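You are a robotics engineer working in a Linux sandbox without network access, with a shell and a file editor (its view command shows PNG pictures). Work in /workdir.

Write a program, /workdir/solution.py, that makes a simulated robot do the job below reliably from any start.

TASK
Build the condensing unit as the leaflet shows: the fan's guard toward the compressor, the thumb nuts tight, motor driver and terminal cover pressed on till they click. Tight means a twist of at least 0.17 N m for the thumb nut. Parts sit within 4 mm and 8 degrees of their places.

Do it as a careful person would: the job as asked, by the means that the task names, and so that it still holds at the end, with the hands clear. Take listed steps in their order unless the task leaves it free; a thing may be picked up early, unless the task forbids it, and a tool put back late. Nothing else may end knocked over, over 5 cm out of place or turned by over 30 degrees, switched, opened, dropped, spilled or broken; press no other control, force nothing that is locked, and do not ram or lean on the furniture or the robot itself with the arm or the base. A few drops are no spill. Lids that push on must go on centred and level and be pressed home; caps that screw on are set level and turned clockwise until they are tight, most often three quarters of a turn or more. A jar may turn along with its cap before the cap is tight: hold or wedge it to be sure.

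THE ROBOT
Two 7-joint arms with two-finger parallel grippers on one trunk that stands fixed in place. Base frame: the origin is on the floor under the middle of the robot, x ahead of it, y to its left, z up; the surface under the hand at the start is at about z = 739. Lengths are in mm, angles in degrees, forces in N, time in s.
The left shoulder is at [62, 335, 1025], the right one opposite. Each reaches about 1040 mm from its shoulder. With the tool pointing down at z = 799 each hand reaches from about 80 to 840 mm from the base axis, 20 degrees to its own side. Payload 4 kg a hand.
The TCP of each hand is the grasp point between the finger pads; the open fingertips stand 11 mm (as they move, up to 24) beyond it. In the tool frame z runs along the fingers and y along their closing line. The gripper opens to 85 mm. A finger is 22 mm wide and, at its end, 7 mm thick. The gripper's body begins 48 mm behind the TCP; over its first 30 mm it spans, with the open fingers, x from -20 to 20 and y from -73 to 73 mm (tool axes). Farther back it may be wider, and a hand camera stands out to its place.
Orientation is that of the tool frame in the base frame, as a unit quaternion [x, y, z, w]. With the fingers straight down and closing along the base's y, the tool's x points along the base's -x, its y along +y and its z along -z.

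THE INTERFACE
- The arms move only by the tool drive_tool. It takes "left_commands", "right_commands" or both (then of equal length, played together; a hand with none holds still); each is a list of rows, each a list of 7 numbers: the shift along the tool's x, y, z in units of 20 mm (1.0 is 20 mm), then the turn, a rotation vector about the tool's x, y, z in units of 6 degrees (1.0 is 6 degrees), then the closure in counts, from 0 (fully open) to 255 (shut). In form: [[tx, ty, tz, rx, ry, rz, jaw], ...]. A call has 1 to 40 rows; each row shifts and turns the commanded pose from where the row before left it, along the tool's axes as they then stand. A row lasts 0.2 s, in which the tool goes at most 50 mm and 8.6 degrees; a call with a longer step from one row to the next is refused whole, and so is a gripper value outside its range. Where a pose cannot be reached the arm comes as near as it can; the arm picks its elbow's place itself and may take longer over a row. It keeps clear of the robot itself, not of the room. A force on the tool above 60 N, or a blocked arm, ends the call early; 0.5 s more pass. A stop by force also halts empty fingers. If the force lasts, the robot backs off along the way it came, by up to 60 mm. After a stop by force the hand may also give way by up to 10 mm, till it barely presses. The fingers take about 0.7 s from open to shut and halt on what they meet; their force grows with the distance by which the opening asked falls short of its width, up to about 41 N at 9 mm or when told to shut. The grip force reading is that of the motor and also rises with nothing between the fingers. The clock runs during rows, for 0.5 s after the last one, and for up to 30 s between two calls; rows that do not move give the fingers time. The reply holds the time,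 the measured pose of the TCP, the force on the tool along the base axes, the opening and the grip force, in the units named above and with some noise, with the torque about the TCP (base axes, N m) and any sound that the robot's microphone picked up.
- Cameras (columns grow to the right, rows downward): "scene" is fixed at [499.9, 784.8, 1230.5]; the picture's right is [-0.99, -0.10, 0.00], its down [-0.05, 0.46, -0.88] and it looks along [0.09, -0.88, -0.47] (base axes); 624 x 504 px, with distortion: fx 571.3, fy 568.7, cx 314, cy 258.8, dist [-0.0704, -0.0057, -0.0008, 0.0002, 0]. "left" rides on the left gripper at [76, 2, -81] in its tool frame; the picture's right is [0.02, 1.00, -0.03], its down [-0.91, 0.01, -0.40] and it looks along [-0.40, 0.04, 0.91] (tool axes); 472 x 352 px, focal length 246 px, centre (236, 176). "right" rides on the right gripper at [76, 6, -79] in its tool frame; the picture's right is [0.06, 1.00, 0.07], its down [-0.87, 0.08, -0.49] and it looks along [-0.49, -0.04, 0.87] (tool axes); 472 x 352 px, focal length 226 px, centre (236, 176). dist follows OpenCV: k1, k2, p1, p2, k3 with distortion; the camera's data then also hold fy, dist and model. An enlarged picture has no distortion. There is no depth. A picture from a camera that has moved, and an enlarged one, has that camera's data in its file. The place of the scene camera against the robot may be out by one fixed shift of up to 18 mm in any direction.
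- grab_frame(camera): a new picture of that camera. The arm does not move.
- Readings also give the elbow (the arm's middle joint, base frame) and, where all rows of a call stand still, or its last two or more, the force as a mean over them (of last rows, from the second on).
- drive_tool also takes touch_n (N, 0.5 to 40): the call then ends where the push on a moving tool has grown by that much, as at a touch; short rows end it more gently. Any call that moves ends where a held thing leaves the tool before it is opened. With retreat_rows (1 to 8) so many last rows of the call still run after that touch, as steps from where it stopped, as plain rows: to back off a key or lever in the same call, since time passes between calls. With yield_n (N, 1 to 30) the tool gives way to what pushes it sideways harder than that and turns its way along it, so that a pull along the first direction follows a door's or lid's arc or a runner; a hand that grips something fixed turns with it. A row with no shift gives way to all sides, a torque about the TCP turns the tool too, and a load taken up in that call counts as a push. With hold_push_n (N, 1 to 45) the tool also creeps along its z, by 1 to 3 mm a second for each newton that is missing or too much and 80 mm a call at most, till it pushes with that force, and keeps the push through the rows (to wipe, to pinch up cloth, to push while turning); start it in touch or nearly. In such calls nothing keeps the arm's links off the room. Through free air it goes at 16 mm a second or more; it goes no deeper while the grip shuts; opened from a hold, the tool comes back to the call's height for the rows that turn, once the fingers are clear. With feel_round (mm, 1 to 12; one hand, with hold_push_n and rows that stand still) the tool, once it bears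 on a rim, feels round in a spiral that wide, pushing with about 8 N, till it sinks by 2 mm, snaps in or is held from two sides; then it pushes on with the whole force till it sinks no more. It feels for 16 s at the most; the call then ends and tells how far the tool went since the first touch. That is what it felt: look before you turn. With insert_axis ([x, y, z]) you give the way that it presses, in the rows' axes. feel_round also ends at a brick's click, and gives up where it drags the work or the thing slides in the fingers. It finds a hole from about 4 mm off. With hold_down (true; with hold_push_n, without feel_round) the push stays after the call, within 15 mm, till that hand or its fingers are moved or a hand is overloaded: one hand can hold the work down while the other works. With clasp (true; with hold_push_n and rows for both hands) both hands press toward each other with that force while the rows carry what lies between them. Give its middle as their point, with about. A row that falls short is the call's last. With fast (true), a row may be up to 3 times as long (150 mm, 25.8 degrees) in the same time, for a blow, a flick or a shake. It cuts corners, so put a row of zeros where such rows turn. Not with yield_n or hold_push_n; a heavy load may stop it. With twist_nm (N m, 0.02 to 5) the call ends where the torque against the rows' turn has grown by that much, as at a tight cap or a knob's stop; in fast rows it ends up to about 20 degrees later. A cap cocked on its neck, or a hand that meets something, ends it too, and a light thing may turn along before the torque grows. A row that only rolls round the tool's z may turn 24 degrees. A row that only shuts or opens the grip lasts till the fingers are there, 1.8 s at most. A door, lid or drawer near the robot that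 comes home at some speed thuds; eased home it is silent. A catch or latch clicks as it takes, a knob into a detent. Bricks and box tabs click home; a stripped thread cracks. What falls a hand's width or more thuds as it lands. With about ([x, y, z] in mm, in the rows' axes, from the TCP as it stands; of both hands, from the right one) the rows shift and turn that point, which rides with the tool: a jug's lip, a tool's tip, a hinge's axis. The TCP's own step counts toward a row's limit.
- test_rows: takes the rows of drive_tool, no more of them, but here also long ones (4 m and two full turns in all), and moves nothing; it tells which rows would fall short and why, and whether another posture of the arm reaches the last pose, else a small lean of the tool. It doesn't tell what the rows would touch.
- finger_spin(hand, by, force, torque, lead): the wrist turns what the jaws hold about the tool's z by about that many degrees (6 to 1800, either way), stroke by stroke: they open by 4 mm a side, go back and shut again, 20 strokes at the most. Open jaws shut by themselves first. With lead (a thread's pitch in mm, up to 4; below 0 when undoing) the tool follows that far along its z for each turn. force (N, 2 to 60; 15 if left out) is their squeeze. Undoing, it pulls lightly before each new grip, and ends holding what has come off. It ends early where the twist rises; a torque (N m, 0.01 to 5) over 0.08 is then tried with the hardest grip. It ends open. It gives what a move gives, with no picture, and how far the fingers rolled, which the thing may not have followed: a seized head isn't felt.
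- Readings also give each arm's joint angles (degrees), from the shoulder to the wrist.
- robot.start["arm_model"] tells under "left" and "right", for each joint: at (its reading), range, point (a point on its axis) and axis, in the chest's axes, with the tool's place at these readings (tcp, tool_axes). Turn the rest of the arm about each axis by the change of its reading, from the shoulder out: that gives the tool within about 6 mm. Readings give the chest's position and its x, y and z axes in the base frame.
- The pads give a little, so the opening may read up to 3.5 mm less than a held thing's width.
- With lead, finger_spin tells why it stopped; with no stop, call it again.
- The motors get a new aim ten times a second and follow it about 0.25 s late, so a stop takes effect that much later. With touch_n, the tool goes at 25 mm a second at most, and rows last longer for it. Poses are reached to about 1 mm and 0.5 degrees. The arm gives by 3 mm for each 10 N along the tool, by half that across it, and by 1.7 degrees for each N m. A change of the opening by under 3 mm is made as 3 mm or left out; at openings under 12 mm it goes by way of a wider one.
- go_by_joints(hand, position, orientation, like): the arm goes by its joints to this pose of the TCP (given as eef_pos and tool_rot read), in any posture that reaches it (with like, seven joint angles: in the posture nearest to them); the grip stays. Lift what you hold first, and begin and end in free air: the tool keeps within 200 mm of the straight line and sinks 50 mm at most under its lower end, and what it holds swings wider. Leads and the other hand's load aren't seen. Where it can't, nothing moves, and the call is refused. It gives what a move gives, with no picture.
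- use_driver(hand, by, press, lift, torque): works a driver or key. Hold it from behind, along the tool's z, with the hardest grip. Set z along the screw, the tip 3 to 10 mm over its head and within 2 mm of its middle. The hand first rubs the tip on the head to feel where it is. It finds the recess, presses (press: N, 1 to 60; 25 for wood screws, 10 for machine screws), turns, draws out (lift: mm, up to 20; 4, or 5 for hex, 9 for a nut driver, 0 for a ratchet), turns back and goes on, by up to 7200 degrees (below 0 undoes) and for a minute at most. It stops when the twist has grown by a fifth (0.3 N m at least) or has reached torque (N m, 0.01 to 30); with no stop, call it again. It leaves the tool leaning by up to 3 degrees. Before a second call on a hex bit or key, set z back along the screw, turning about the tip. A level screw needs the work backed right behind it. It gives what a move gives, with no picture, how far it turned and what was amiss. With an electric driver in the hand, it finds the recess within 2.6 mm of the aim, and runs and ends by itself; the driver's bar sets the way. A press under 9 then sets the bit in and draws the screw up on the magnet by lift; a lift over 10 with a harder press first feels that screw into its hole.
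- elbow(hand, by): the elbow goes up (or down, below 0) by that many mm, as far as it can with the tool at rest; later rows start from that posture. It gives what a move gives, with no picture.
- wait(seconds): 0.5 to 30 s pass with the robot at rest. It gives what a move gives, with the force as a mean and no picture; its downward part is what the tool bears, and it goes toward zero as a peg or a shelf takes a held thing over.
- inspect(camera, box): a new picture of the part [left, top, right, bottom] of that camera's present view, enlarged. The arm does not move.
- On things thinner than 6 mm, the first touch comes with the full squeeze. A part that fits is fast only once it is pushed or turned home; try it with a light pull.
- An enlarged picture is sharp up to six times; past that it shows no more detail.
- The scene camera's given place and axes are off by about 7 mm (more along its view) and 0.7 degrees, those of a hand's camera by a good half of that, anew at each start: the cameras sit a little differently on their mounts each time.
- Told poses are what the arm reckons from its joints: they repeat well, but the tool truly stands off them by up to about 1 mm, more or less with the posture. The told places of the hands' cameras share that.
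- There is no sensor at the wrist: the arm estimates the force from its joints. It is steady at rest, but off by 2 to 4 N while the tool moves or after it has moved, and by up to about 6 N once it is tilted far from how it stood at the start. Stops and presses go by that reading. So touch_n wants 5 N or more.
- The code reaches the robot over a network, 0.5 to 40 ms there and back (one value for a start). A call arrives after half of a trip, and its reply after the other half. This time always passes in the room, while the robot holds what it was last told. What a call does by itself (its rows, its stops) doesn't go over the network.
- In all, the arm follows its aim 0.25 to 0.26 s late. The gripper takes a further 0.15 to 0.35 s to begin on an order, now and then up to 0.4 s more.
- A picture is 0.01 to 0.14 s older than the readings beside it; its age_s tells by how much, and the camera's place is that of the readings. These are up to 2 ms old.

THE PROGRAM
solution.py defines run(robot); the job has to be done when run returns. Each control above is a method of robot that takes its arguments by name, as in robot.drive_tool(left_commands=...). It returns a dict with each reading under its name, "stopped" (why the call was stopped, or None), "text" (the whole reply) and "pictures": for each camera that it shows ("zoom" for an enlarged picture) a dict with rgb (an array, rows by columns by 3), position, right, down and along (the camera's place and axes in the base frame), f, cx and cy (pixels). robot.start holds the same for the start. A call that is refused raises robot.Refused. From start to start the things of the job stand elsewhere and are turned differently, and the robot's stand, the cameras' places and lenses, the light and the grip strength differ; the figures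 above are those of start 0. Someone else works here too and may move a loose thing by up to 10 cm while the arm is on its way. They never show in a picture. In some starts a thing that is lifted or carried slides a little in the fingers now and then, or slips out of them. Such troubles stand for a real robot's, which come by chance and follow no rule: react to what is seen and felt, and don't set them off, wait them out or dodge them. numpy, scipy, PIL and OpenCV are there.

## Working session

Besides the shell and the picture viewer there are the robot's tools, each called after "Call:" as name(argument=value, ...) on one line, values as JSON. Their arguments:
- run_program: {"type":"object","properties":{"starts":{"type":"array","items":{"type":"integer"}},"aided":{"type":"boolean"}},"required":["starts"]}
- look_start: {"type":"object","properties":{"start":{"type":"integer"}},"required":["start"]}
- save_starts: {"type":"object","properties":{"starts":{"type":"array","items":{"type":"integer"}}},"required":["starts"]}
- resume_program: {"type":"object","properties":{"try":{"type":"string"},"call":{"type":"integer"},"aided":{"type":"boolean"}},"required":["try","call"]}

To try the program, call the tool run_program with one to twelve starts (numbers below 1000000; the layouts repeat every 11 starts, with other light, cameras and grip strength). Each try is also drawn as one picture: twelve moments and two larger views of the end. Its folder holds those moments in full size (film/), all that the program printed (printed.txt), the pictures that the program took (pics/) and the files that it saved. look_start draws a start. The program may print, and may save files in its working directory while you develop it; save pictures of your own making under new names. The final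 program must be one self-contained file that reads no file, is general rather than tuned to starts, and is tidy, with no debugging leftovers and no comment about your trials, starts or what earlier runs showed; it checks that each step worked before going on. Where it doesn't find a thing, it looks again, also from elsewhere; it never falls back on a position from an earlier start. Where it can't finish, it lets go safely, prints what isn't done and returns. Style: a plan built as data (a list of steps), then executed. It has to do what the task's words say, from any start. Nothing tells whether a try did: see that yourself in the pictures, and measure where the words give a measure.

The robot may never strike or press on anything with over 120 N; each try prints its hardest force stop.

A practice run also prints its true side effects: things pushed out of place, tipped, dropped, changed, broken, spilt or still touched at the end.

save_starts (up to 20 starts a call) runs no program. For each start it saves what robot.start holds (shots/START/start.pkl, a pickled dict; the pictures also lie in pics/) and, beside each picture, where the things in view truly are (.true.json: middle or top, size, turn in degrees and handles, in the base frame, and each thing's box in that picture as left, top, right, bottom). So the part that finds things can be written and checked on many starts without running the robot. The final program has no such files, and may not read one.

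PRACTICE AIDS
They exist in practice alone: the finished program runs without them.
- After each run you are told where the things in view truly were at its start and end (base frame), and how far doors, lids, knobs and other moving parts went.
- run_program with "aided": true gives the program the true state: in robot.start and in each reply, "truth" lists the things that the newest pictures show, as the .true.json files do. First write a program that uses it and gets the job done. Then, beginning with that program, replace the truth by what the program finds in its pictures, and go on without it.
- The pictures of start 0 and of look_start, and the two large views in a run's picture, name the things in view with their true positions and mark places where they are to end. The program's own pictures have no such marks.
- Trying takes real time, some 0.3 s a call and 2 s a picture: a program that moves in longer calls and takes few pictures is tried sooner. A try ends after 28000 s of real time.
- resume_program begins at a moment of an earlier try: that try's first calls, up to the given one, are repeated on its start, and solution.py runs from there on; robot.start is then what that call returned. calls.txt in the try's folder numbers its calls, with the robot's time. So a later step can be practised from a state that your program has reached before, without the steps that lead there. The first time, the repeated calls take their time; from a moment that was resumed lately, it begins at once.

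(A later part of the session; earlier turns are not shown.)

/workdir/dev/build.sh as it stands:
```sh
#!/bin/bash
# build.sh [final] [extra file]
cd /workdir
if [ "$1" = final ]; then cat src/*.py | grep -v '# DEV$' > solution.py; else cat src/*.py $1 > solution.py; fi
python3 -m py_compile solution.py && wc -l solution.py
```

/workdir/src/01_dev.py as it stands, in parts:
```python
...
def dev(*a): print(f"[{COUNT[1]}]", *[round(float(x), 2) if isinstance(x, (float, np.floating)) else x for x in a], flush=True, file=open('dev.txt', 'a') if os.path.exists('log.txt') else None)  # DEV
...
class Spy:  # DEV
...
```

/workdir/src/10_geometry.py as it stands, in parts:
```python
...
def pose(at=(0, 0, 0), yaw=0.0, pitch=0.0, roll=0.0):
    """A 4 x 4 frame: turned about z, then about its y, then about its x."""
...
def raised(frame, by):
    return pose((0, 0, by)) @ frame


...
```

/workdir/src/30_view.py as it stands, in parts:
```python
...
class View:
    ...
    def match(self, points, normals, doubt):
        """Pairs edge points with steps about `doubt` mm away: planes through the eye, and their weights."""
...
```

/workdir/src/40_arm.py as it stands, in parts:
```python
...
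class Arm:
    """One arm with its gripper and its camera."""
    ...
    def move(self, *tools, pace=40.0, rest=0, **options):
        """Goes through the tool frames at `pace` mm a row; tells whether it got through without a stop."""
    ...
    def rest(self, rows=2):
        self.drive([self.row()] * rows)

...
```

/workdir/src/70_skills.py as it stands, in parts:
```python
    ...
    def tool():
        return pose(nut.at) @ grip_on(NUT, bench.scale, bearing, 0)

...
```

```bash
cd /workdir; for n in 0 1 2 3 4 5 6 7 8 9 10; do echo -n "$n: "; grep -E "calibration|gauge" runs/019_start$n/dev.txt | awk '/calibration/{printf "%s ",$4} /gauge/{$1="";$2="";printf "%s |",$0}'; echo; grep -E "confirm|guard|board|\] pan" runs/019_start$n/dev.txt | awk '/confirm/{printf "%s:%s ",substr($3,1,4),$NF} /guard/{printf "G%s,%s ",$3,$4} /board/{printf "B%s ",$3} /\] pan/{printf "P%s ",$3}'; echo; done; for n in 2 10 3 7; do echo == $n; tail -5 runs/019_start$n/dev.txt; tail -7 runs/019_start$n/log.txt | cut -c1-330; done
```

```text
0: 0.94 0.9   right [-0.04 -0.01 0. ] [ 741.75 -101.02 739.82] 93.93 |  left [ 0.04 -0.17 0. ] [ 742.3 -100.8 740.32] 93.92 |
P0.76 comp:0.85 moto:0.92 rece:0.91 fan:0.97 G[0.75,0. cond:0.89 B0.88 liqu:0.1 liqu:0.28 liqu:0.17 liqu:0.27 liqu:0.07 disc:0.13 disc:0.2 disc:0.16 disc:0.39 disc:0.31 disc:0.21 moun:0.91 moun:0.91 moun:0.92 term:0.91 thum:0.91 thum:0.9 thum:0.87 
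1: 0.84 0.95   left [-0.06 0.11 0. ] [766.28 165.84 736.61] 99.85 |  right [ 0.02 -0.06 0. ] [765.51 165.25 735.05] 100.06 |
P0.74 comp:0.84 moto:0.96 rece:0.91 fan:0.95 G[0.,0.79] cond:0.85 B0.96 liqu:0.14 liqu:0.14 liqu:0.01 liqu:0.07 liqu:0.14 liqu:0.25 disc:0.28 disc:0.3 disc:0.1 disc:0.12 disc:0.02 disc:0.16 moun:0.95 moun:0.94 moun:0.96 term:0.95 thum:0.87 thum:0.88 thum:0.87 
2: 0.95 0.9   right [-0.01 0. 0. ] [763.81 -47.6 735.65] 97.83 |  left [ 0.04 -0.15 0. ] [764.31 -47.53 736.59] 97.64 |
P0.77 comp:0.84 moto:0.94 rece:0.91 fan:0.91 G[0.02,0.78] cond:0.83 B0.98 liqu:0.12 liqu:0.16 liqu:0.22 liqu:0.42 liqu:0.28 liqu:0.03 disc:0.42 disc:0.18 disc:0.1 disc:0.12 disc:0.33 disc:0.26 moun:0.94 moun:0.94 moun:0.94 term:0.95 thum:0.88 thum:0.94 thum:0.89 
3: 0.86 0.85   left [ 0. -0.02 0. ] [683.71 140.09 745.93] 92.75 |  right [ 0.04 -0.15 0. ] [683.88 140.31 747.07] 92.47 |
P0.76 comp:0.83 moto:0.87 rece:0.9 fan:0.96 G[0.04,0.77] cond:0.9 B0.94 liqu:0.12 liqu:0.18 liqu:0.19 liqu:0.18 liqu:0.16 liqu:0.28 disc:0.05 disc:0.05 disc:0.02 disc:0.14 disc:0.26 disc:0.21 moun:0.86 moun:0.94 moun:0.9 term:0.82 thum:0.89 thum:0.88 thum:0.86 
4: 0.93 0.82   left [-0.08 -0.03 0. ] [751.9 13.56 737.21] 102.72 |  right [ 0.14 -0.04 0. ] [751.92 12.68 738.14] 102.54 |
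P0.75 comp:0.82 moto:0.95 rece:0.94 fan:0.2 fan:0.96 G[0.81,0.02] cond:0.86 B0.89 liqu:0.19 liqu:0.19 liqu:0.16 liqu:0.25 liqu:0.15 liqu:0.19 disc:0.17 disc:0.23 disc:0.31 disc:0.18 disc:0.22 disc:0.07 moun:0.92 moun:0.95 moun:0.91 term:0.95 thum:0.8 thum:0.82 thum:0.84 
5: 0.92 0.86   right [ 0.01 -0.07 0. ] [737.7 -18.91 745.54] 99.64 |  left [-0.06 0.2 0. ] [738.58 -18.61 746.15] 99.93 |
P0.71 comp:0.79 moto:0.9 rece:0.96 fan:0.91 G[0.02,0.79] cond:0.86 B0.93 liqu:0.13 liqu:0.1 liqu:0.32 liqu:0.11 liqu:0.13 liqu:0.17 disc:0.07 disc:0.11 disc:0.23 disc:0.1 disc:0.19 disc:0.07 moun:0.91 moun:0.89 moun:0.9 term:0.87 thum:0.83 thum:0.82 thum:0.86 
6: 0.86 0.91   right [-0.1 0.02 0. ] [721.06 -90.43 743.02] 100.01 |  left [ 0. -0.07 0. ] [720.03 -90.43 741.37] 100.2 |
P0.75 comp:0.8 moto:0.91 rece:0.88 fan:0.98 G[0.02,0.64] cond:0.84 B0.98 liqu:0.24 liqu:0.11 liqu:0.05 liqu:0.12 liqu:0.19 liqu:0.17 disc:0.05 disc:0.12 disc:0.45 disc:0.25 disc:0.06 disc:0.13 moun:0.95 moun:0.86 moun:0.93 term:0.96 thum:0.83 thum:0.86 thum:0.78 
7: 0.9 0.95   left [ 0.07 -0.11 0. ] [730.55 137.59 745.58] 107.46 |  right [ 0.08 -0.11 0. ] [729.35 138.71 746.26] 107.05 |
P0.75 comp:0.82 moto:0.96 rece:0.91 fan:0.15 fan:0.87 G[0.01,0.52] cond:0.92 B0.97 liqu:0.44 liqu:0.04 liqu:0.15 liqu:0.17 liqu:0.23 liqu:0.21 disc:0.26 disc:0.28 disc:0.1 disc:0.2 disc:0.23 moun:0.92 moun:0.93 moun:0.94 term:0.86 thum:0.83 thum:0.81 thum:0.77 
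8: 0.88 0.89   left [-0.03 -0.09 0. ] [727.75 13.41 733.61] 94.87 |  right [-0.01 -0.12 0. ] [727.25 13.33 732.37] 94.92 |
P0.76 comp:0.85 moto:0.94 rece:0.93 fan:0.95 G[0.,0.55] cond:0.92 B0.94 liqu:0.15 liqu:0.19 liqu:0.21 liqu:0.17 liqu:0.1 liqu:0.06 disc:0.15 disc:0.08 disc:0.2 disc:0.01 disc:0.09 disc:0.21 moun:0.96 moun:0.96 moun:0.92 term:0.96 thum:0.9 thum:0.91 thum:0.88 
9: 0.77 0.88   left [ 0.33 0. -0. ] [522.79 436.46 738.73] 100.58 |  right [ 0.01 -0.11 0. ] [523.27 435.93 739.88] 100.45 |
P0.72 comp:0.83 moto:0.96 rece:0.92 fan:0.93 G[0.51,0. cond:0.88 B0.76 liqu:0.13 liqu:0.1 liqu:0.2 liqu:0.12 liqu:0.19 liqu:0.11 disc:0.29 disc:0.05 disc:0.31 disc:0.04 disc:0.34 disc:0.22 moun:0.92 moun:0.88 moun:0.92 term:0.9 thum:0.91 thum:0.87 thum:0.83 
10: 0.86 0.84   right [-0.15 -0.13 0. ] [ 739.69 -164.96 740.83] 105.82 |  left [-0.08 0.5 0. ] [ 739.61 -165.54 741. ] 106.0 |
P0.75 comp:0.82 moto:0.94 rece:0.9 fan:0.97 G[0.73,0. cond:0.88 B0.97 liqu:0.34 liqu:0.3 liqu:0.14 liqu:0.19 liqu:0.17 disc:0.17 disc:0.14 disc:0.2 disc:0.38 disc:0.19 disc:0.11 moun:0.86 moun:0.91 moun:0.94 term:0.88 thum:0.83 thum:0.79 thum:0.83 
== 2
[105] == set mount 2 185
[105] grip mount ('right', 12, 0, 0, 0.0, 0.0)
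[105] grip mount ('right', 12, 0, 0, 0.0, 0.0)
[107] sight mount [600.29 -97.62 736.12] 0.66 moved [0.12 0.25 0.63] support 0.98
[110] gripped -4.79 0.0 [ 0.05  0.13 -0.31 -0.02 -0.11 -0.23] [ 1.3 -1.2  1.1]
106 drive_tool {'right_commands': 17} 197.9 [588.7, -105.4, 827.5] [-0.4, 1.8, 1.5] [-0.42, -0.04, -0.14] 85.1 0.1 [7.9, 43.9, -23.7, 90.4, 24.8, 38.3, -11.9] []
107 inspect {'camera': 'right', 'box': [202, 131, 293, 199]} 
108 drive_tool {'right_commands': 3} 199.6 [596.5, -99.0, 789.0] [-1.8, -1.9, 0.9] [0.22, -0.18, 0.0] 42.8 0.2 [9.3, 48.4, -22.0, 89.4, 26.1, 35.0, -12.1] []
109 drive_tool {'right_commands': 1, 'touch_n': 8} 201.1 [597.3, -99.6, 764.4] [1.2, -1.2, 1.1] [0.09, 0.17, 0.08] 42.8 0.0 [9.4, 50.9, -21.7, 89.8, 28.6, 32.4, -14.0] []
110 drive_tool {'right_commands': 2} 202.6 [597.2, -99.6, 764.4] [1.3, -1.2, 1.1] [0.09, 0.18, 0.08] 21.6 0.0 [9.4, 51.0, -21.7, 89.8, 28.6, 32.4, -14.0] []
111 drive_tool {'right_commands': 2} 203.7 [597.3, -99.6, 764.4] [1.3, -1.2, 1.2] [0.09, 0.18, 0.08] 31.6 0.1 [9.4, 50.9, -21.7, 89.8, 28.6, 32.4, -14.0] []
112 drive_tool {'right_commands': 7} 205.6 [589.3, -104.9, 833.3] [1.9, -1.3, -1.2] [0.15, 0.3, -0.04] 31.6 0.0 [6.9, 43.9, -25.3, 89.5, 25.2, 39.9, -11.2] []
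== 10
[98] == set mount 2 207
[98] grip mount ('right', 0, 0, 0, 0.0, 0.0)
[98] grip mount ('right', 0, 0, 0, 0.0, 0.0)
[100] sight mount [ 574.09 -414.6   740.92] 0.08 moved [-0.17  0.61 -0.05] support 0.96
[103] gripped -4.69 0.0 [ 0.51  0.45 -0.88 -0.02  0.11  0.02] [1.1 2.5 0.4]
99 drive_tool {'right_commands': 18} 199.3 [574.2, -415.0, 832.6] [-0.3, 1.3, 2.7] [-0.12, -0.09, 0.18] 85.3 0.0 [-23.5, 43.9, -23.7, 87.4, 20.4, 52.9, 8.4] []
100 inspect {'camera': 'right', 'box': [188, 139, 277, 206]} 
101 drive_tool {'right_commands': 3} 200.6 [573.6, -414.8, 792.8] [0.4, 1.7, 0.5] [-0.08, -0.05, 0.2] 45.2 0.1 [-22.5, 47.3, -22.0, 89.1, 21.8, 47.8, 7.3] []
102 drive_tool {'right_commands': 1, 'touch_n': 8} 202.1 [574.5, -414.9, 767.9] [1.3, 1.2, 1.8] [-0.1, 0.19, 0.32] 45.2 0.1 [-21.8, 49.7, -20.9, 89.7, 22.6, 44.7, 6.7] []
103 drive_tool {'right_commands': 2} 203.4 [574.7, -414.9, 769.0] [1.1, 2.5, 0.4] [-0.3, 0.05, 0.19] 23.9 0.0 [-21.9, 49.6, -20.9, 89.7, 22.6, 44.9, 6.7] []
104 drive_tool {'right_commands': 2} 204.7 [574.7, -414.9, 769.0] [1.1, 2.6, 0.4] [-0.31, 0.07, 0.18] 34.1 0.0 [-21.9, 49.6, -20.9, 89.7, 22.6, 44.9, 6.7] []
105 drive_tool {'right_commands': 8} 206.8 [574.7, -414.3, 838.8] [1.1, 1.7, -1.1] [0.07, 0.0, -0.05] 34.1 0.1 [-23.1, 43.3, -23.1, 86.9, 19.5, 53.6, 9.1] []
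== 3
[101] grip mount ('right', 12, 0, 0, 1.3, 0.1)
[101] grip mount ('right', 12, 0, 0, 1.3, 0.1)
[104] sight mount [ 678.94 -149.65  746.5 ] 0.5 moved [-0.45  0.29  0.1 ] support 0.97
[107] gripped 0.09 20.5 [ 0.43 -0.28 -0.43 -0.07 -0.06  0.25] [0.2 1.  1. ]
[109] in hand mount [-0.2  -0.53  0.2   0.35 -0.42  0.69] support 0.86
104 inspect {'camera': 'right', 'box': [212, 137, 309, 210]} 
105 drive_tool {'right_commands': 3} 221.1 [677.3, -153.8, 799.4] [1.6, -0.8, 0.5] [0.17, 0.07, 0.18] 40.7 0.0 [-0.7, 56.2, -25.5, 69.8, 15.9, 49.5, 38.5] []
106 drive_tool {'right_commands': 1, 'touch_n': 8} 222.6 [677.8, -152.5, 775.0] [-0.3, 1.6, 2.1] [-0.23, -0.07, 0.02] 40.7 0.1 [-0.2, 58.2, -24.7, 70.4, 16.3, 46.8, 37.9] []
107 drive_tool {'right_commands': 2} 224.6 [677.0, -152.5, 774.9] [0.2, 1.0, 1.0] [-0.13, -0.1, 0.11] 25.1 20.5 [-0.2, 58.1, -24.7, 70.7, 16.3, 46.6, 37.9] []
108 drive_tool {'right_commands': 5} 226.1 [677.5, -153.3, 800.0] [1.4, 1.2, 0.1] [-0.25, 0.16, -0.06] 25.1 20.9 [-0.5, 56.1, -25.2, 69.9, 15.7, 49.4, 38.1] []
109 inspect {'camera': 'right', 'box': [213, 177, 327, 262]} 
110 drive_tool {'right_commands': 18} 229.6 [712.9, 9.7, 893.0] [2.0, 1.1, 0.7] [-0.15, 0.11, 0.03] 20.1 0.1 [23.1, 59.4, -13.6, 40.1, 12.5, 69.0, -1.7] ['heard: thud', 'stopped in row 15 (right hand): the held thing left the tool; the commanded pose is now the measured one']
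== 7
[134] grip compressor ('right', 24, 0, 90, 0.1, 0.1)
[134] grip compressor ('right', 24, 0, 90, 0.1, 0.1)
[136] sight compressor [ 823.53 -109.66  745.92] -53.86 moved [-0.    0.2  -0.01] support 0.77
[139] gripped 0.04 37.3 [-0.33  0.51 -0.11 -0.01 -0.09 -0.07] [ 0.9 -0.9 -0.8]
[141] in hand compressor [ 0.42  0.34  0.1  -0.08  0.36  0.13] support 0.84
136 inspect {'camera': 'right', 'box': [51, 38, 472, 352]} 
137 drive_tool {'right_commands': 3} 252.7 [821.8, -110.5, 847.9] [-0.1, -0.9, -1.2] [0.01, -0.05, -0.05] 76.0 0.0 [5.5, 64.6, -22.4, 42.8, 13.0, 52.4, 18.8] []
138 drive_tool {'right_commands': 1, 'touch_n': 8} 254.2 [821.6, -111.7, 821.9] [-0.1, -1.7, -0.2] [0.19, -0.07, -0.04] 76.0 0.1 [4.8, 66.4, -23.7, 44.2, 15.1, 49.7, 18.1] []
139 drive_tool {'right_commands': 2} 255.7 [821.6, -111.7, 822.1] [0.9, -0.9, -0.8] [0.14, -0.1, -0.16] 60.1 37.3 [4.8, 66.3, -23.6, 44.2, 15.0, 49.7, 18.1] []
140 drive_tool {'right_commands': 5} 257.2 [817.6, -112.4, 829.7] [-0.7, -0.4, -9.7] [0.0, -0.15, -0.13] 60.1 36.5 [5.0, 66.1, -23.8, 42.6, 14.6, 52.8, 18.2] []
141 inspect {'camera': 'right', 'box': [9, 7, 472, 352]} 
142 drive_tool {'right_commands': 19} 262.1 [735.8, 38.0, 870.9] [0.1, -2.1, -8.0] [-0.01, -0.09, -0.03] 60.5 37.6 [32.6, 61.9, -3.7, 40.1, 18.7, 62.3, -33.6] ['stops so far: 1', 'stopped in row 19 (right hand): the arm was blocked; the commanded pose is now the measured one']
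```

View /workdir/runs/019_start7/film.png

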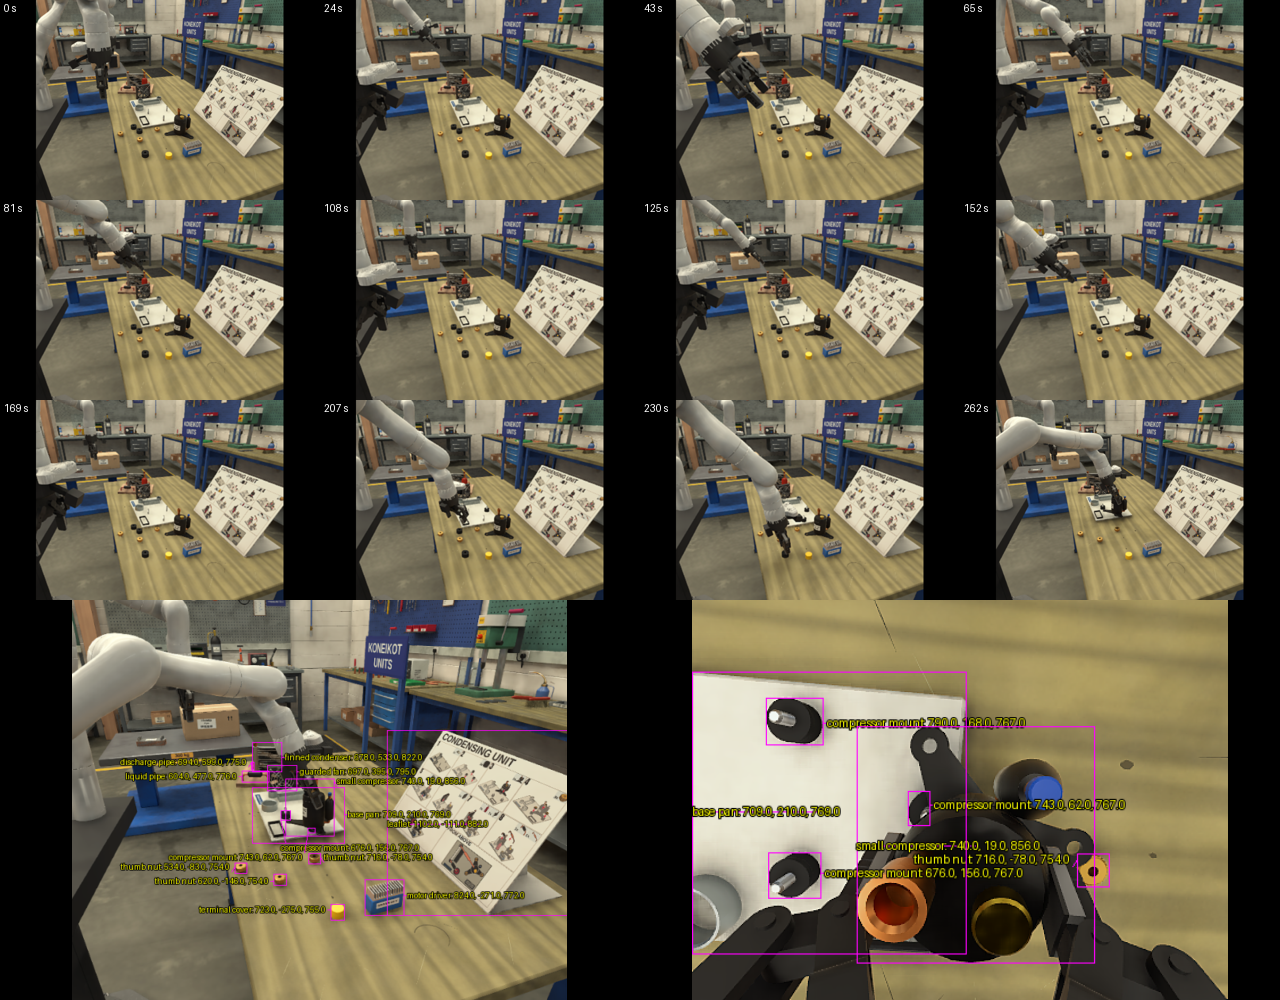

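```bash
cd /workdir && cat > dev/lg.py <<'E'
import sys,re
run,step=sys.argv[1],sys.argv[2]; lim=int(sys.argv[3]) if len(sys.argv)>3 else 999; skip=int(sys.argv[4]) if len(sys.argv)>4 else 0
D=open(f'/workdir/runs/{run}/dev.txt').read().split('\n'); L=open(f'/workdir/runs/{run}/log.txt').read().split('\n')
num=lambda l:int(re.match(r'\[?(\d+)',l).group(1))
if step[0].isdigit(): a,b=int(step)-1,99999; i=next(i for i,l in enumerate(D) if l and num(l)>a); j=len(D)
else:
    i=next(i for i,l in enumerate(D) if '== ' in l and step in l); j=next((j for j in range(i+1,len(D)) if '== ' in D[j]),len(D))
    a=num(D[i]); b=num(D[j]) if j<len(D) else 99999
rows=[(num(l),0,re.sub(r"drive_tool |_commands|'|\[\]|; the commanded pose is now the measured one",'',l)) for l in L if l and a<num(l)<=b and 'inspect' not in l]+[(num(l),1,'   '+l.replace('; the commanded pose is now the measured one','')) for l in D[i:j] if l]
for r in sorted(rows,key=lambda r:r[:2])[skip:skip+lim]: print(r[2][:300])
E
for n in 1 4 5 7; do echo == $n; python3 dev/lg.py 019_start$n compressor 13 7; done
```

```text
== 1
137 {right: 1, touch_n: 8} 277.8 [867.1, -97.3, 808.5] [-1.9, 1.4, 2.2] [-0.25, -0.11, -0.07] 72.4 0.0 [0.3, 71.8, -29.7, 42.6, 9.4, 38.7, 34.6] 
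138 {right: 2} 279.3 [867.2, -97.5, 808.8] [-0.9, -0.2, 1.1] [-0.07, 0.01, -0.02] 55.8 47.8 [0.3, 71.7, -29.7, 42.7, 9.4, 38.6, 34.6] 
   [138] gripped -0.17 47.8 [-0.02 -0.33 -0.26 -0.13  0.04 -0.06] [-0.9 -0.2  1.1]
139 {right: 5} 280.9 [863.8, -97.1, 817.5] [-1.4, 1.1, -5.9] [-0.13, -0.04, -0.23] 55.8 47.9 [0.4, 71.3, -29.8, 41.4, 9.0, 41.5, 34.2] 
   [140] in hand compressor [-0.07 -0.26  0.16  0.1   0.27 -0.23] support 0.83
141 {right: 29} 287.5 [707.1, 104.3, 909.1] [-1.2, 0.5, -7.2] [-0.09, -0.18, -0.08] 55.8 48.0 [52.0, 65.0, 21.2, 34.7, 15.8, 67.1, -71.7] 
   [142] in hand compressor [-0.11  0.14  0.11  0.01  0.16  0.01] support 0.82
   [143] sight base pan [765.29 165.02 735.83] -126.84 moved [ 1.59 -0.48  0.  ] support 0.81
144 {right: 3} 289.2 [727.3, 93.4, 852.3] [-1.0, 0.7, -7.0] [-0.03, -0.12, 0.01] 55.8 47.5 [49.0, 70.4, 20.2, 31.5, 14.5, 65.4, -71.2] 
145 {right: 6, touch_n: 7} 291.1 [729.5, 94.1, 849.2] [-1.1, 0.4, -6.7] [-0.12, 0.07, -0.08] 55.8 48.3 [49.4, 70.4, 20.6, 32.9, 14.9, 63.6, -71.8] ["stopped in row 6 (right hand): the force on the tool changed by as much as was asked; the commanded pose now lies on the rows line, as far along as the
   [145]   down stopped in row 6 (right hand): the force on the tool changed by as much as was asked; the commanded pose now lies on the row's line, as far along as the tool got [ 1.17  0.16 12.03] [-1.1  0.4 -6.7]
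146 {right: 4, touch_n: 10} 292.5 [728.9, 94.2, 836.9] [0.3, -0.2, -4.9] [-0.09, -0.02, 0.0] 55.8 47.2 [49.6, 70.7, 20.8, 34.5, 15.0, 61.6, -72.8] 
   [146]   down None [ 0.57  0.26 -0.27] [ 0.3 -0.2 -4.9]
== 4
137 {right: 2} 254.4 [770.6, -221.0, 812.0] [0.3, -0.7, 0.4] [0.15, 0.07, -0.07] 57.6 42.6 [8.4, 56.1, -0.2, 63.0, -0.3, 43.0, 1.1] 
   [137] gripped 0.13 42.6 [-0.01  0.2  -0.01  0.04 -0.1   0.35] [ 0.3 -0.7  0.4]
138 {right: 5} 255.9 [770.7, -220.9, 836.3] [-0.2, 0.6, -7.4] [-0.05, 0.1, -0.16] 57.6 42.7 [8.4, 54.4, -0.2, 61.8, -0.3, 46.0, 1.1] 
   [139] in hand compressor [-0.2   0.04 -0.05 -0.11  0.52  0.11] support 0.85
140 {right: 13} 259.1 [767.6, -65.6, 907.6] [0.1, 0.1, -7.1] [0.09, 0.15, 0.01] 57.6 42.9 [22.9, 57.1, 3.0, 42.1, 1.2, 63.7, -12.6] 
   [141] in hand compressor [ 0.31  0.03  0.03  0.15 -0.07  0.03] support 0.88
   [142] sight base pan [752.25  12.78 737.67] -80.42 moved [ 0.41  0.19 -0.02] support 0.9
143 {right: 3} 261.5 [782.8, -62.7, 867.0] [1.0, 0.8, -8.0] [0.04, 0.13, -0.13] 57.6 42.7 [22.5, 61.7, 3.0, 39.7, 1.1, 61.5, -12.5] 
144 {right: 9, touch_n: 7} 263.8 [781.4, -64.1, 840.8] [0.3, 0.6, -2.7] [-0.3, -0.05, -0.1] 57.6 42.6 [22.4, 62.8, 2.9, 42.1, 1.0, 58.1, -12.6] 
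   [144]   down None [-0.28 -0.53  0.09] [ 0.3  0.6 -2.7]
145 {right: 2} 266.7 [781.3, -64.3, 838.3] [1.5, 0.2, 0.0] [-0.04, 0.24, -0.04] 68.0 0.1 [22.5, 62.9, 2.9, 42.3, 1.1, 57.8, -12.6] 
146 {right: 7} 268.6 [767.5, -66.8, 904.0] [0.2, -1.1, 0.2] [0.3, 0.17, -0.07] 68.0 0.1 [22.7, 57.3, 2.9, 42.3, 1.2, 63.4, -12.5] 
   [147] sight compressor [783.58 -64.04 766.41] -80.38 moved [ 0.91 -0.36  0.04] support 0.82
== 5
130 {right: 2} 226.5 [731.3, -240.9, 820.5] [-2.5, -0.2, 2.3] [0.18, 0.05, 0.1] 55.7 40.3 [7.3, 53.5, -0.7, 65.4, 1.2, 49.2, -2.1] 
   [130] gripped -0.18 40.3 [ 0.92  0.17 -1.54 -0.1  -0.05  0.14] [-2.5 -0.2  2.3]
131 {right: 5} 228.0 [730.9, -240.9, 844.5] [-3.2, 0.8, -7.1] [-0.19, -0.27, -0.02] 55.7 40.9 [7.3, 51.7, -0.7, 64.4, 1.2, 51.9, -2.0] 
   [132] in hand compressor [ 0.01  0.09  0.12 -0.09 -0.21  0.04] support 0.76
133 {right: 13} 231.2 [739.2, -99.2, 916.3] [-1.2, 1.9, -6.4] [-0.23, 0.06, 0.09] 55.7 41.1 [19.4, 54.5, -0.1, 44.8, 2.1, 68.7, -10.0] 
   [134] in hand compressor [ 0.36  0.02  0.12  0.02 -0.09 -0.1 ] support 0.77
   [135] sight base pan [738.51 -19.32 745.84] -94.7 moved [0.92 0.18 0.02] support 0.76
136 {right: 3} 232.8 [749.6, -99.2, 871.3] [-2.3, 1.1, -6.3] [-0.13, -0.26, -0.12] 55.7 41.3 [19.2, 57.9, -0.1, 45.8, 2.1, 64.2, -9.9] 
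137 {right: 7, touch_n: 7} 234.7 [748.4, -98.4, 848.5] [-2.5, 2.1, -2.9] [-0.12, -0.07, 0.05] 55.7 40.8 [19.3, 59.0, 0.0, 47.8, 2.2, 61.3, -10.1] 
   [137]   down None [-0.26  0.28 -0.09] [-2.5  2.1 -2.9]
138 {right: 2} 236.0 [748.2, -98.6, 846.3] [-2.5, 2.3, 1.1] [-0.29, 0.0, -0.05] 66.1 0.1 [19.2, 59.1, -0.2, 47.9, 2.2, 61.0, -9.6] 
139 {right: 8} 238.2 [738.2, -100.4, 916.0] [-2.3, -0.7, 0.5] [0.18, -0.19, -0.17] 66.1 0.2 [19.3, 54.3, -0.2, 45.3, 2.2, 68.5, -9.4] 
   [140] sight compressor [749.8  -98.29 773.78] -94.09 moved [-0.06 -0.24  0.61] support 0.72
== 7
139 {right: 2} 255.7 [821.6, -111.7, 822.1] [0.9, -0.9, -0.8] [0.14, -0.1, -0.16] 60.1 37.3 [4.8, 66.3, -23.6, 44.2, 15.0, 49.7, 18.1] 
   [139] gripped 0.04 37.3 [-0.33  0.51 -0.11 -0.01 -0.09 -0.07] [ 0.9 -0.9 -0.8]
140 {right: 5} 257.2 [817.6, -112.4, 829.7] [-0.7, -0.4, -9.7] [0.0, -0.15, -0.13] 60.1 36.5 [5.0, 66.1, -23.8, 42.6, 14.6, 52.8, 18.2] 
   [141] in hand compressor [ 0.42  0.34  0.1  -0.08  0.36  0.13] support 0.84
142 {right: 19} 262.1 [735.8, 38.0, 870.9] [0.1, -2.1, -8.0] [-0.01, -0.09, -0.03] 60.5 37.6 [32.6, 61.9, -3.7, 40.1, 18.7, 62.3, -33.6] [stops so far: 1, stopped in row 19 (right hand): the arm was blocked]
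```

```bash
cd /workdir && cat > dev/x4.py <<'E'
def run(robot):
    robot = Spy(robot)
    a = Arm(robot, 'right'); a.opening = 48
    def say(t): print(t, a.reply['t'], a.tool[:3,3], a.force, a.reply['right_joint angles'], a.reply['stopped'])
    say('start')
    a.move(raised(a.tool, 25), pace=10); say('lift')
    for k in range(4): a.rest(3); say('rest')
    a.move(raised(a.tool, 40), pace=10); say('lift 40')
    for k in range(4): a.rest(3); say('rest')
    a.move(raised(a.tool, 40), pace=40); say('lift 40')
    for k in range(3): a.rest(3); say('rest')
    a.move(pose((-100,0,0)) @ a.tool); say('in')
    for k in range(2): a.rest(3); say('rest')
    a.move(pose((-100,0,0)) @ a.tool); say('in')
    for k in range(2): a.rest(3); say('rest')
E
dev/build.sh dev/x4.py
```

```text
1577 solution.py
```

Call:
resume_program(try="019_start7", call=139)

```text
start 7: the program ran to its end; ended at 284 s after 21 calls; force stops 0; side effects: cu compressor is still touched; picture: runs/020_start7/film.png
truly, at the start (base frame, mm): compressor mount middle [631.0, -245.0, 754.0], turned -86.0 degrees; compressor mount middle [602.0, -32.0, 754.0], turned -126.0 degrees; compressor mount middle [627.0, -74.0, 754.0], turned -73.0 degrees; small compressor middle [833.0, -124.0, 806.0], turned -54.0 degrees; guarded fan middle [705.0, 345.0, 795.0], turned -74.0 degrees; finned condenser middle [678.0, 525.0, 822.0], turned 75.0 degrees; small receiver middle [730.0, 442.0, 822.0], turned 102.0 degrees; discharge pipe middle [696.0, 591.0, 775.0], turned 165.0 degrees; liquid pipe middle [602.0, 473.0, 776.0], turned 165.0 degrees; thumb nut middle [534.0, -83.0, 754.0], turned -78.0 degrees; thumb nut middle [716.0, -78.0, 754.0], turned -119.0 degrees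; thumb nut middle [620.0, -146.0, 754.0], turned -81.0 degrees; terminal cover middle [723.0, -275.0, 755.0], turned -118.0 degrees; motor driver middle [824.0, -271.0, 772.0], turned 10.0 degrees; base pan middle [730.0, 138.0, 769.0], turned -83.0 degrees
truly, at the end (base frame, mm): compressor mount middle [697.0, 84.0, 767.0], turned -70.0 degrees; compressor mount middle [812.0, 97.0, 767.0], turned -111.0 degrees; compressor mount middle [767.0, -10.0, 767.0], turned -87.0 degrees; small compressor middle [616.0, -126.0, 839.0], turned -54.0 degrees; guarded fan middle [705.0, 345.0, 795.0], turned -74.0 degrees; finned condenser middle [678.0, 525.0, 822.0], turned 75.0 degrees; small receiver middle [730.0, 442.0, 822.0], turned 102.0 degrees; discharge pipe middle [696.0, 591.0, 775.0], turned 165.0 degrees; liquid pipe middle [602.0, 473.0, 776.0], turned 165.0 degrees; thumb nut middle [534.0, -83.0, 754.0], turned -78.0 degrees; thumb nut middle [716.0, -78.0, 754.0], turned -119.0 degrees; thumb nut middle [620.0, -146.0, 754.0], turned -81.0 degrees; terminal cover middle [723.0, -275.0, 755.0], turned -118.0 degrees; motor driver middle [824.0, -271.0, 772.0], turned 10.0 degrees; base pan middle [730.0, 138.0, 769.0], turned -83.0 degrees; parts board middle [677.0, 521.0, 753.0], turned -105.0 degrees
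start 255.7 [ 821.7 -111.8  822.2] [ 0.9 -0.9 -0.8] [4.8, 66.3, -23.6, 44.2, 15.0, 49.7, 18.1] None
lift 256.8 [ 817.5 -112.1  829.2] [-0.6 -0.8 -9.8] [5.0, 66.2, -23.8, 42.5, 14.6, 52.8, 18.2] None
rest 257.9 [ 817.3 -112.   829.2] [-0.6 -0.6 -9.7] [5.0, 66.2, -23.8, 42.6, 14.6, 52.8, 18.1] None
rest 259.0 [ 817.4 -112.   829.6] [-0.5 -0.8 -9.8] [5.0, 66.1, -23.8, 42.6, 14.6, 52.8, 18.1] None
rest 260.1 [ 817.5 -111.9  830.2] [-0.5 -0.6 -9.8] [5.0, 66.1, -23.8, 42.6, 14.6, 52.8, 18.1] None
rest 261.2 [ 817.6 -111.9  830.6] [-0.5 -0.6 -9.8] [5.0, 66.1, -23.8, 42.6, 14.6, 52.8, 18.1] None
lift 40 263.2 [ 811.9 -113.1  843.7] [-1.  -0.8 -9.3] [5.5, 66.0, -23.6, 39.4, 13.6, 57.9, 18.5] stopped in row 5 (right hand): the arm was blocked; the commanded pose is now the measured one
rest 265.1 [ 811.9 -112.6  843.8] [ -0.8  -0.6 -10.1] [5.6, 66.1, -23.6, 39.1, 13.6, 58.2, 18.5] None
rest 267.0 [ 812.3 -112.1  844.2] [ -0.6  -0.9 -10. ] [5.6, 66.0, -23.5, 39.1, 13.6, 58.1, 18.5] None
rest 268.1 [ 812.3 -112.1  844.2] [ -0.7  -1.  -10.2] [5.6, 66.0, -23.5, 39.1, 13.6, 58.1, 18.5] None
rest 269.2 [ 812.3 -112.1  844.1] [ -0.6  -1.  -10. ] [5.6, 66.0, -23.5, 39.1, 13.6, 58.1, 18.5] None
lift 40 270.4 [ 805.6 -113.1  855.6] [-0.8 -1.3 -9. ] [6.2, 66.2, -23.4, 35.6, 12.8, 63.5, 18.7] stopped in row 1 (right hand): the arm was blocked; the commanded pose is now the measured one
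rest 272.4 [ 805.4 -112.8  856.3] [ -0.5  -1.3 -10. ] [6.3, 66.5, -23.4, 34.9, 12.7, 64.2, 18.7] None
rest 273.5 [ 805.5 -113.2  856.4] [-0.5 -1.2 -9.8] [6.3, 66.4, -23.4, 34.9, 12.7, 64.1, 18.7] None
rest 274.6 [ 805.4 -113.3  856.6] [ -0.4  -1.2 -10. ] [6.2, 66.4, -23.4, 34.9, 12.7, 64.1, 18.7] None
in 276.7 [ 706.4 -112.2  855.3] [ 0.  -1.9 -9. ] [3.0, 51.4, -23.2, 69.8, 12.6, 44.3, 12.7] None
rest 278.6 [ 705.8 -113.2  855.6] [-0.1 -1.6 -9.1] [2.9, 51.2, -23.3, 70.0, 12.6, 44.3, 12.7] None
rest 279.7 [ 705.8 -113.1  855.3] [-0.1 -1.7 -9.2] [2.9, 51.3, -23.3, 70.0, 12.6, 44.3, 12.7] None
in 281.5 [ 605.8 -113.5  855.7] [ 0.8 -0.6 -9. ] [2.8, 40.4, -22.9, 93.0, 12.1, 31.6, 8.0] None
rest 282.6 [ 605.8 -113.4  855.7] [ 0.7 -0.7 -9.1] [2.8, 40.4, -22.9, 93.0, 12.1, 31.6, 8.0] None
rest 283.7 [ 605.8 -113.5  855.7] [ 0.7 -0.7 -9. ] [2.8, 40.4, -22.9, 93.0, 12.1, 31.6, 8.0] None
```

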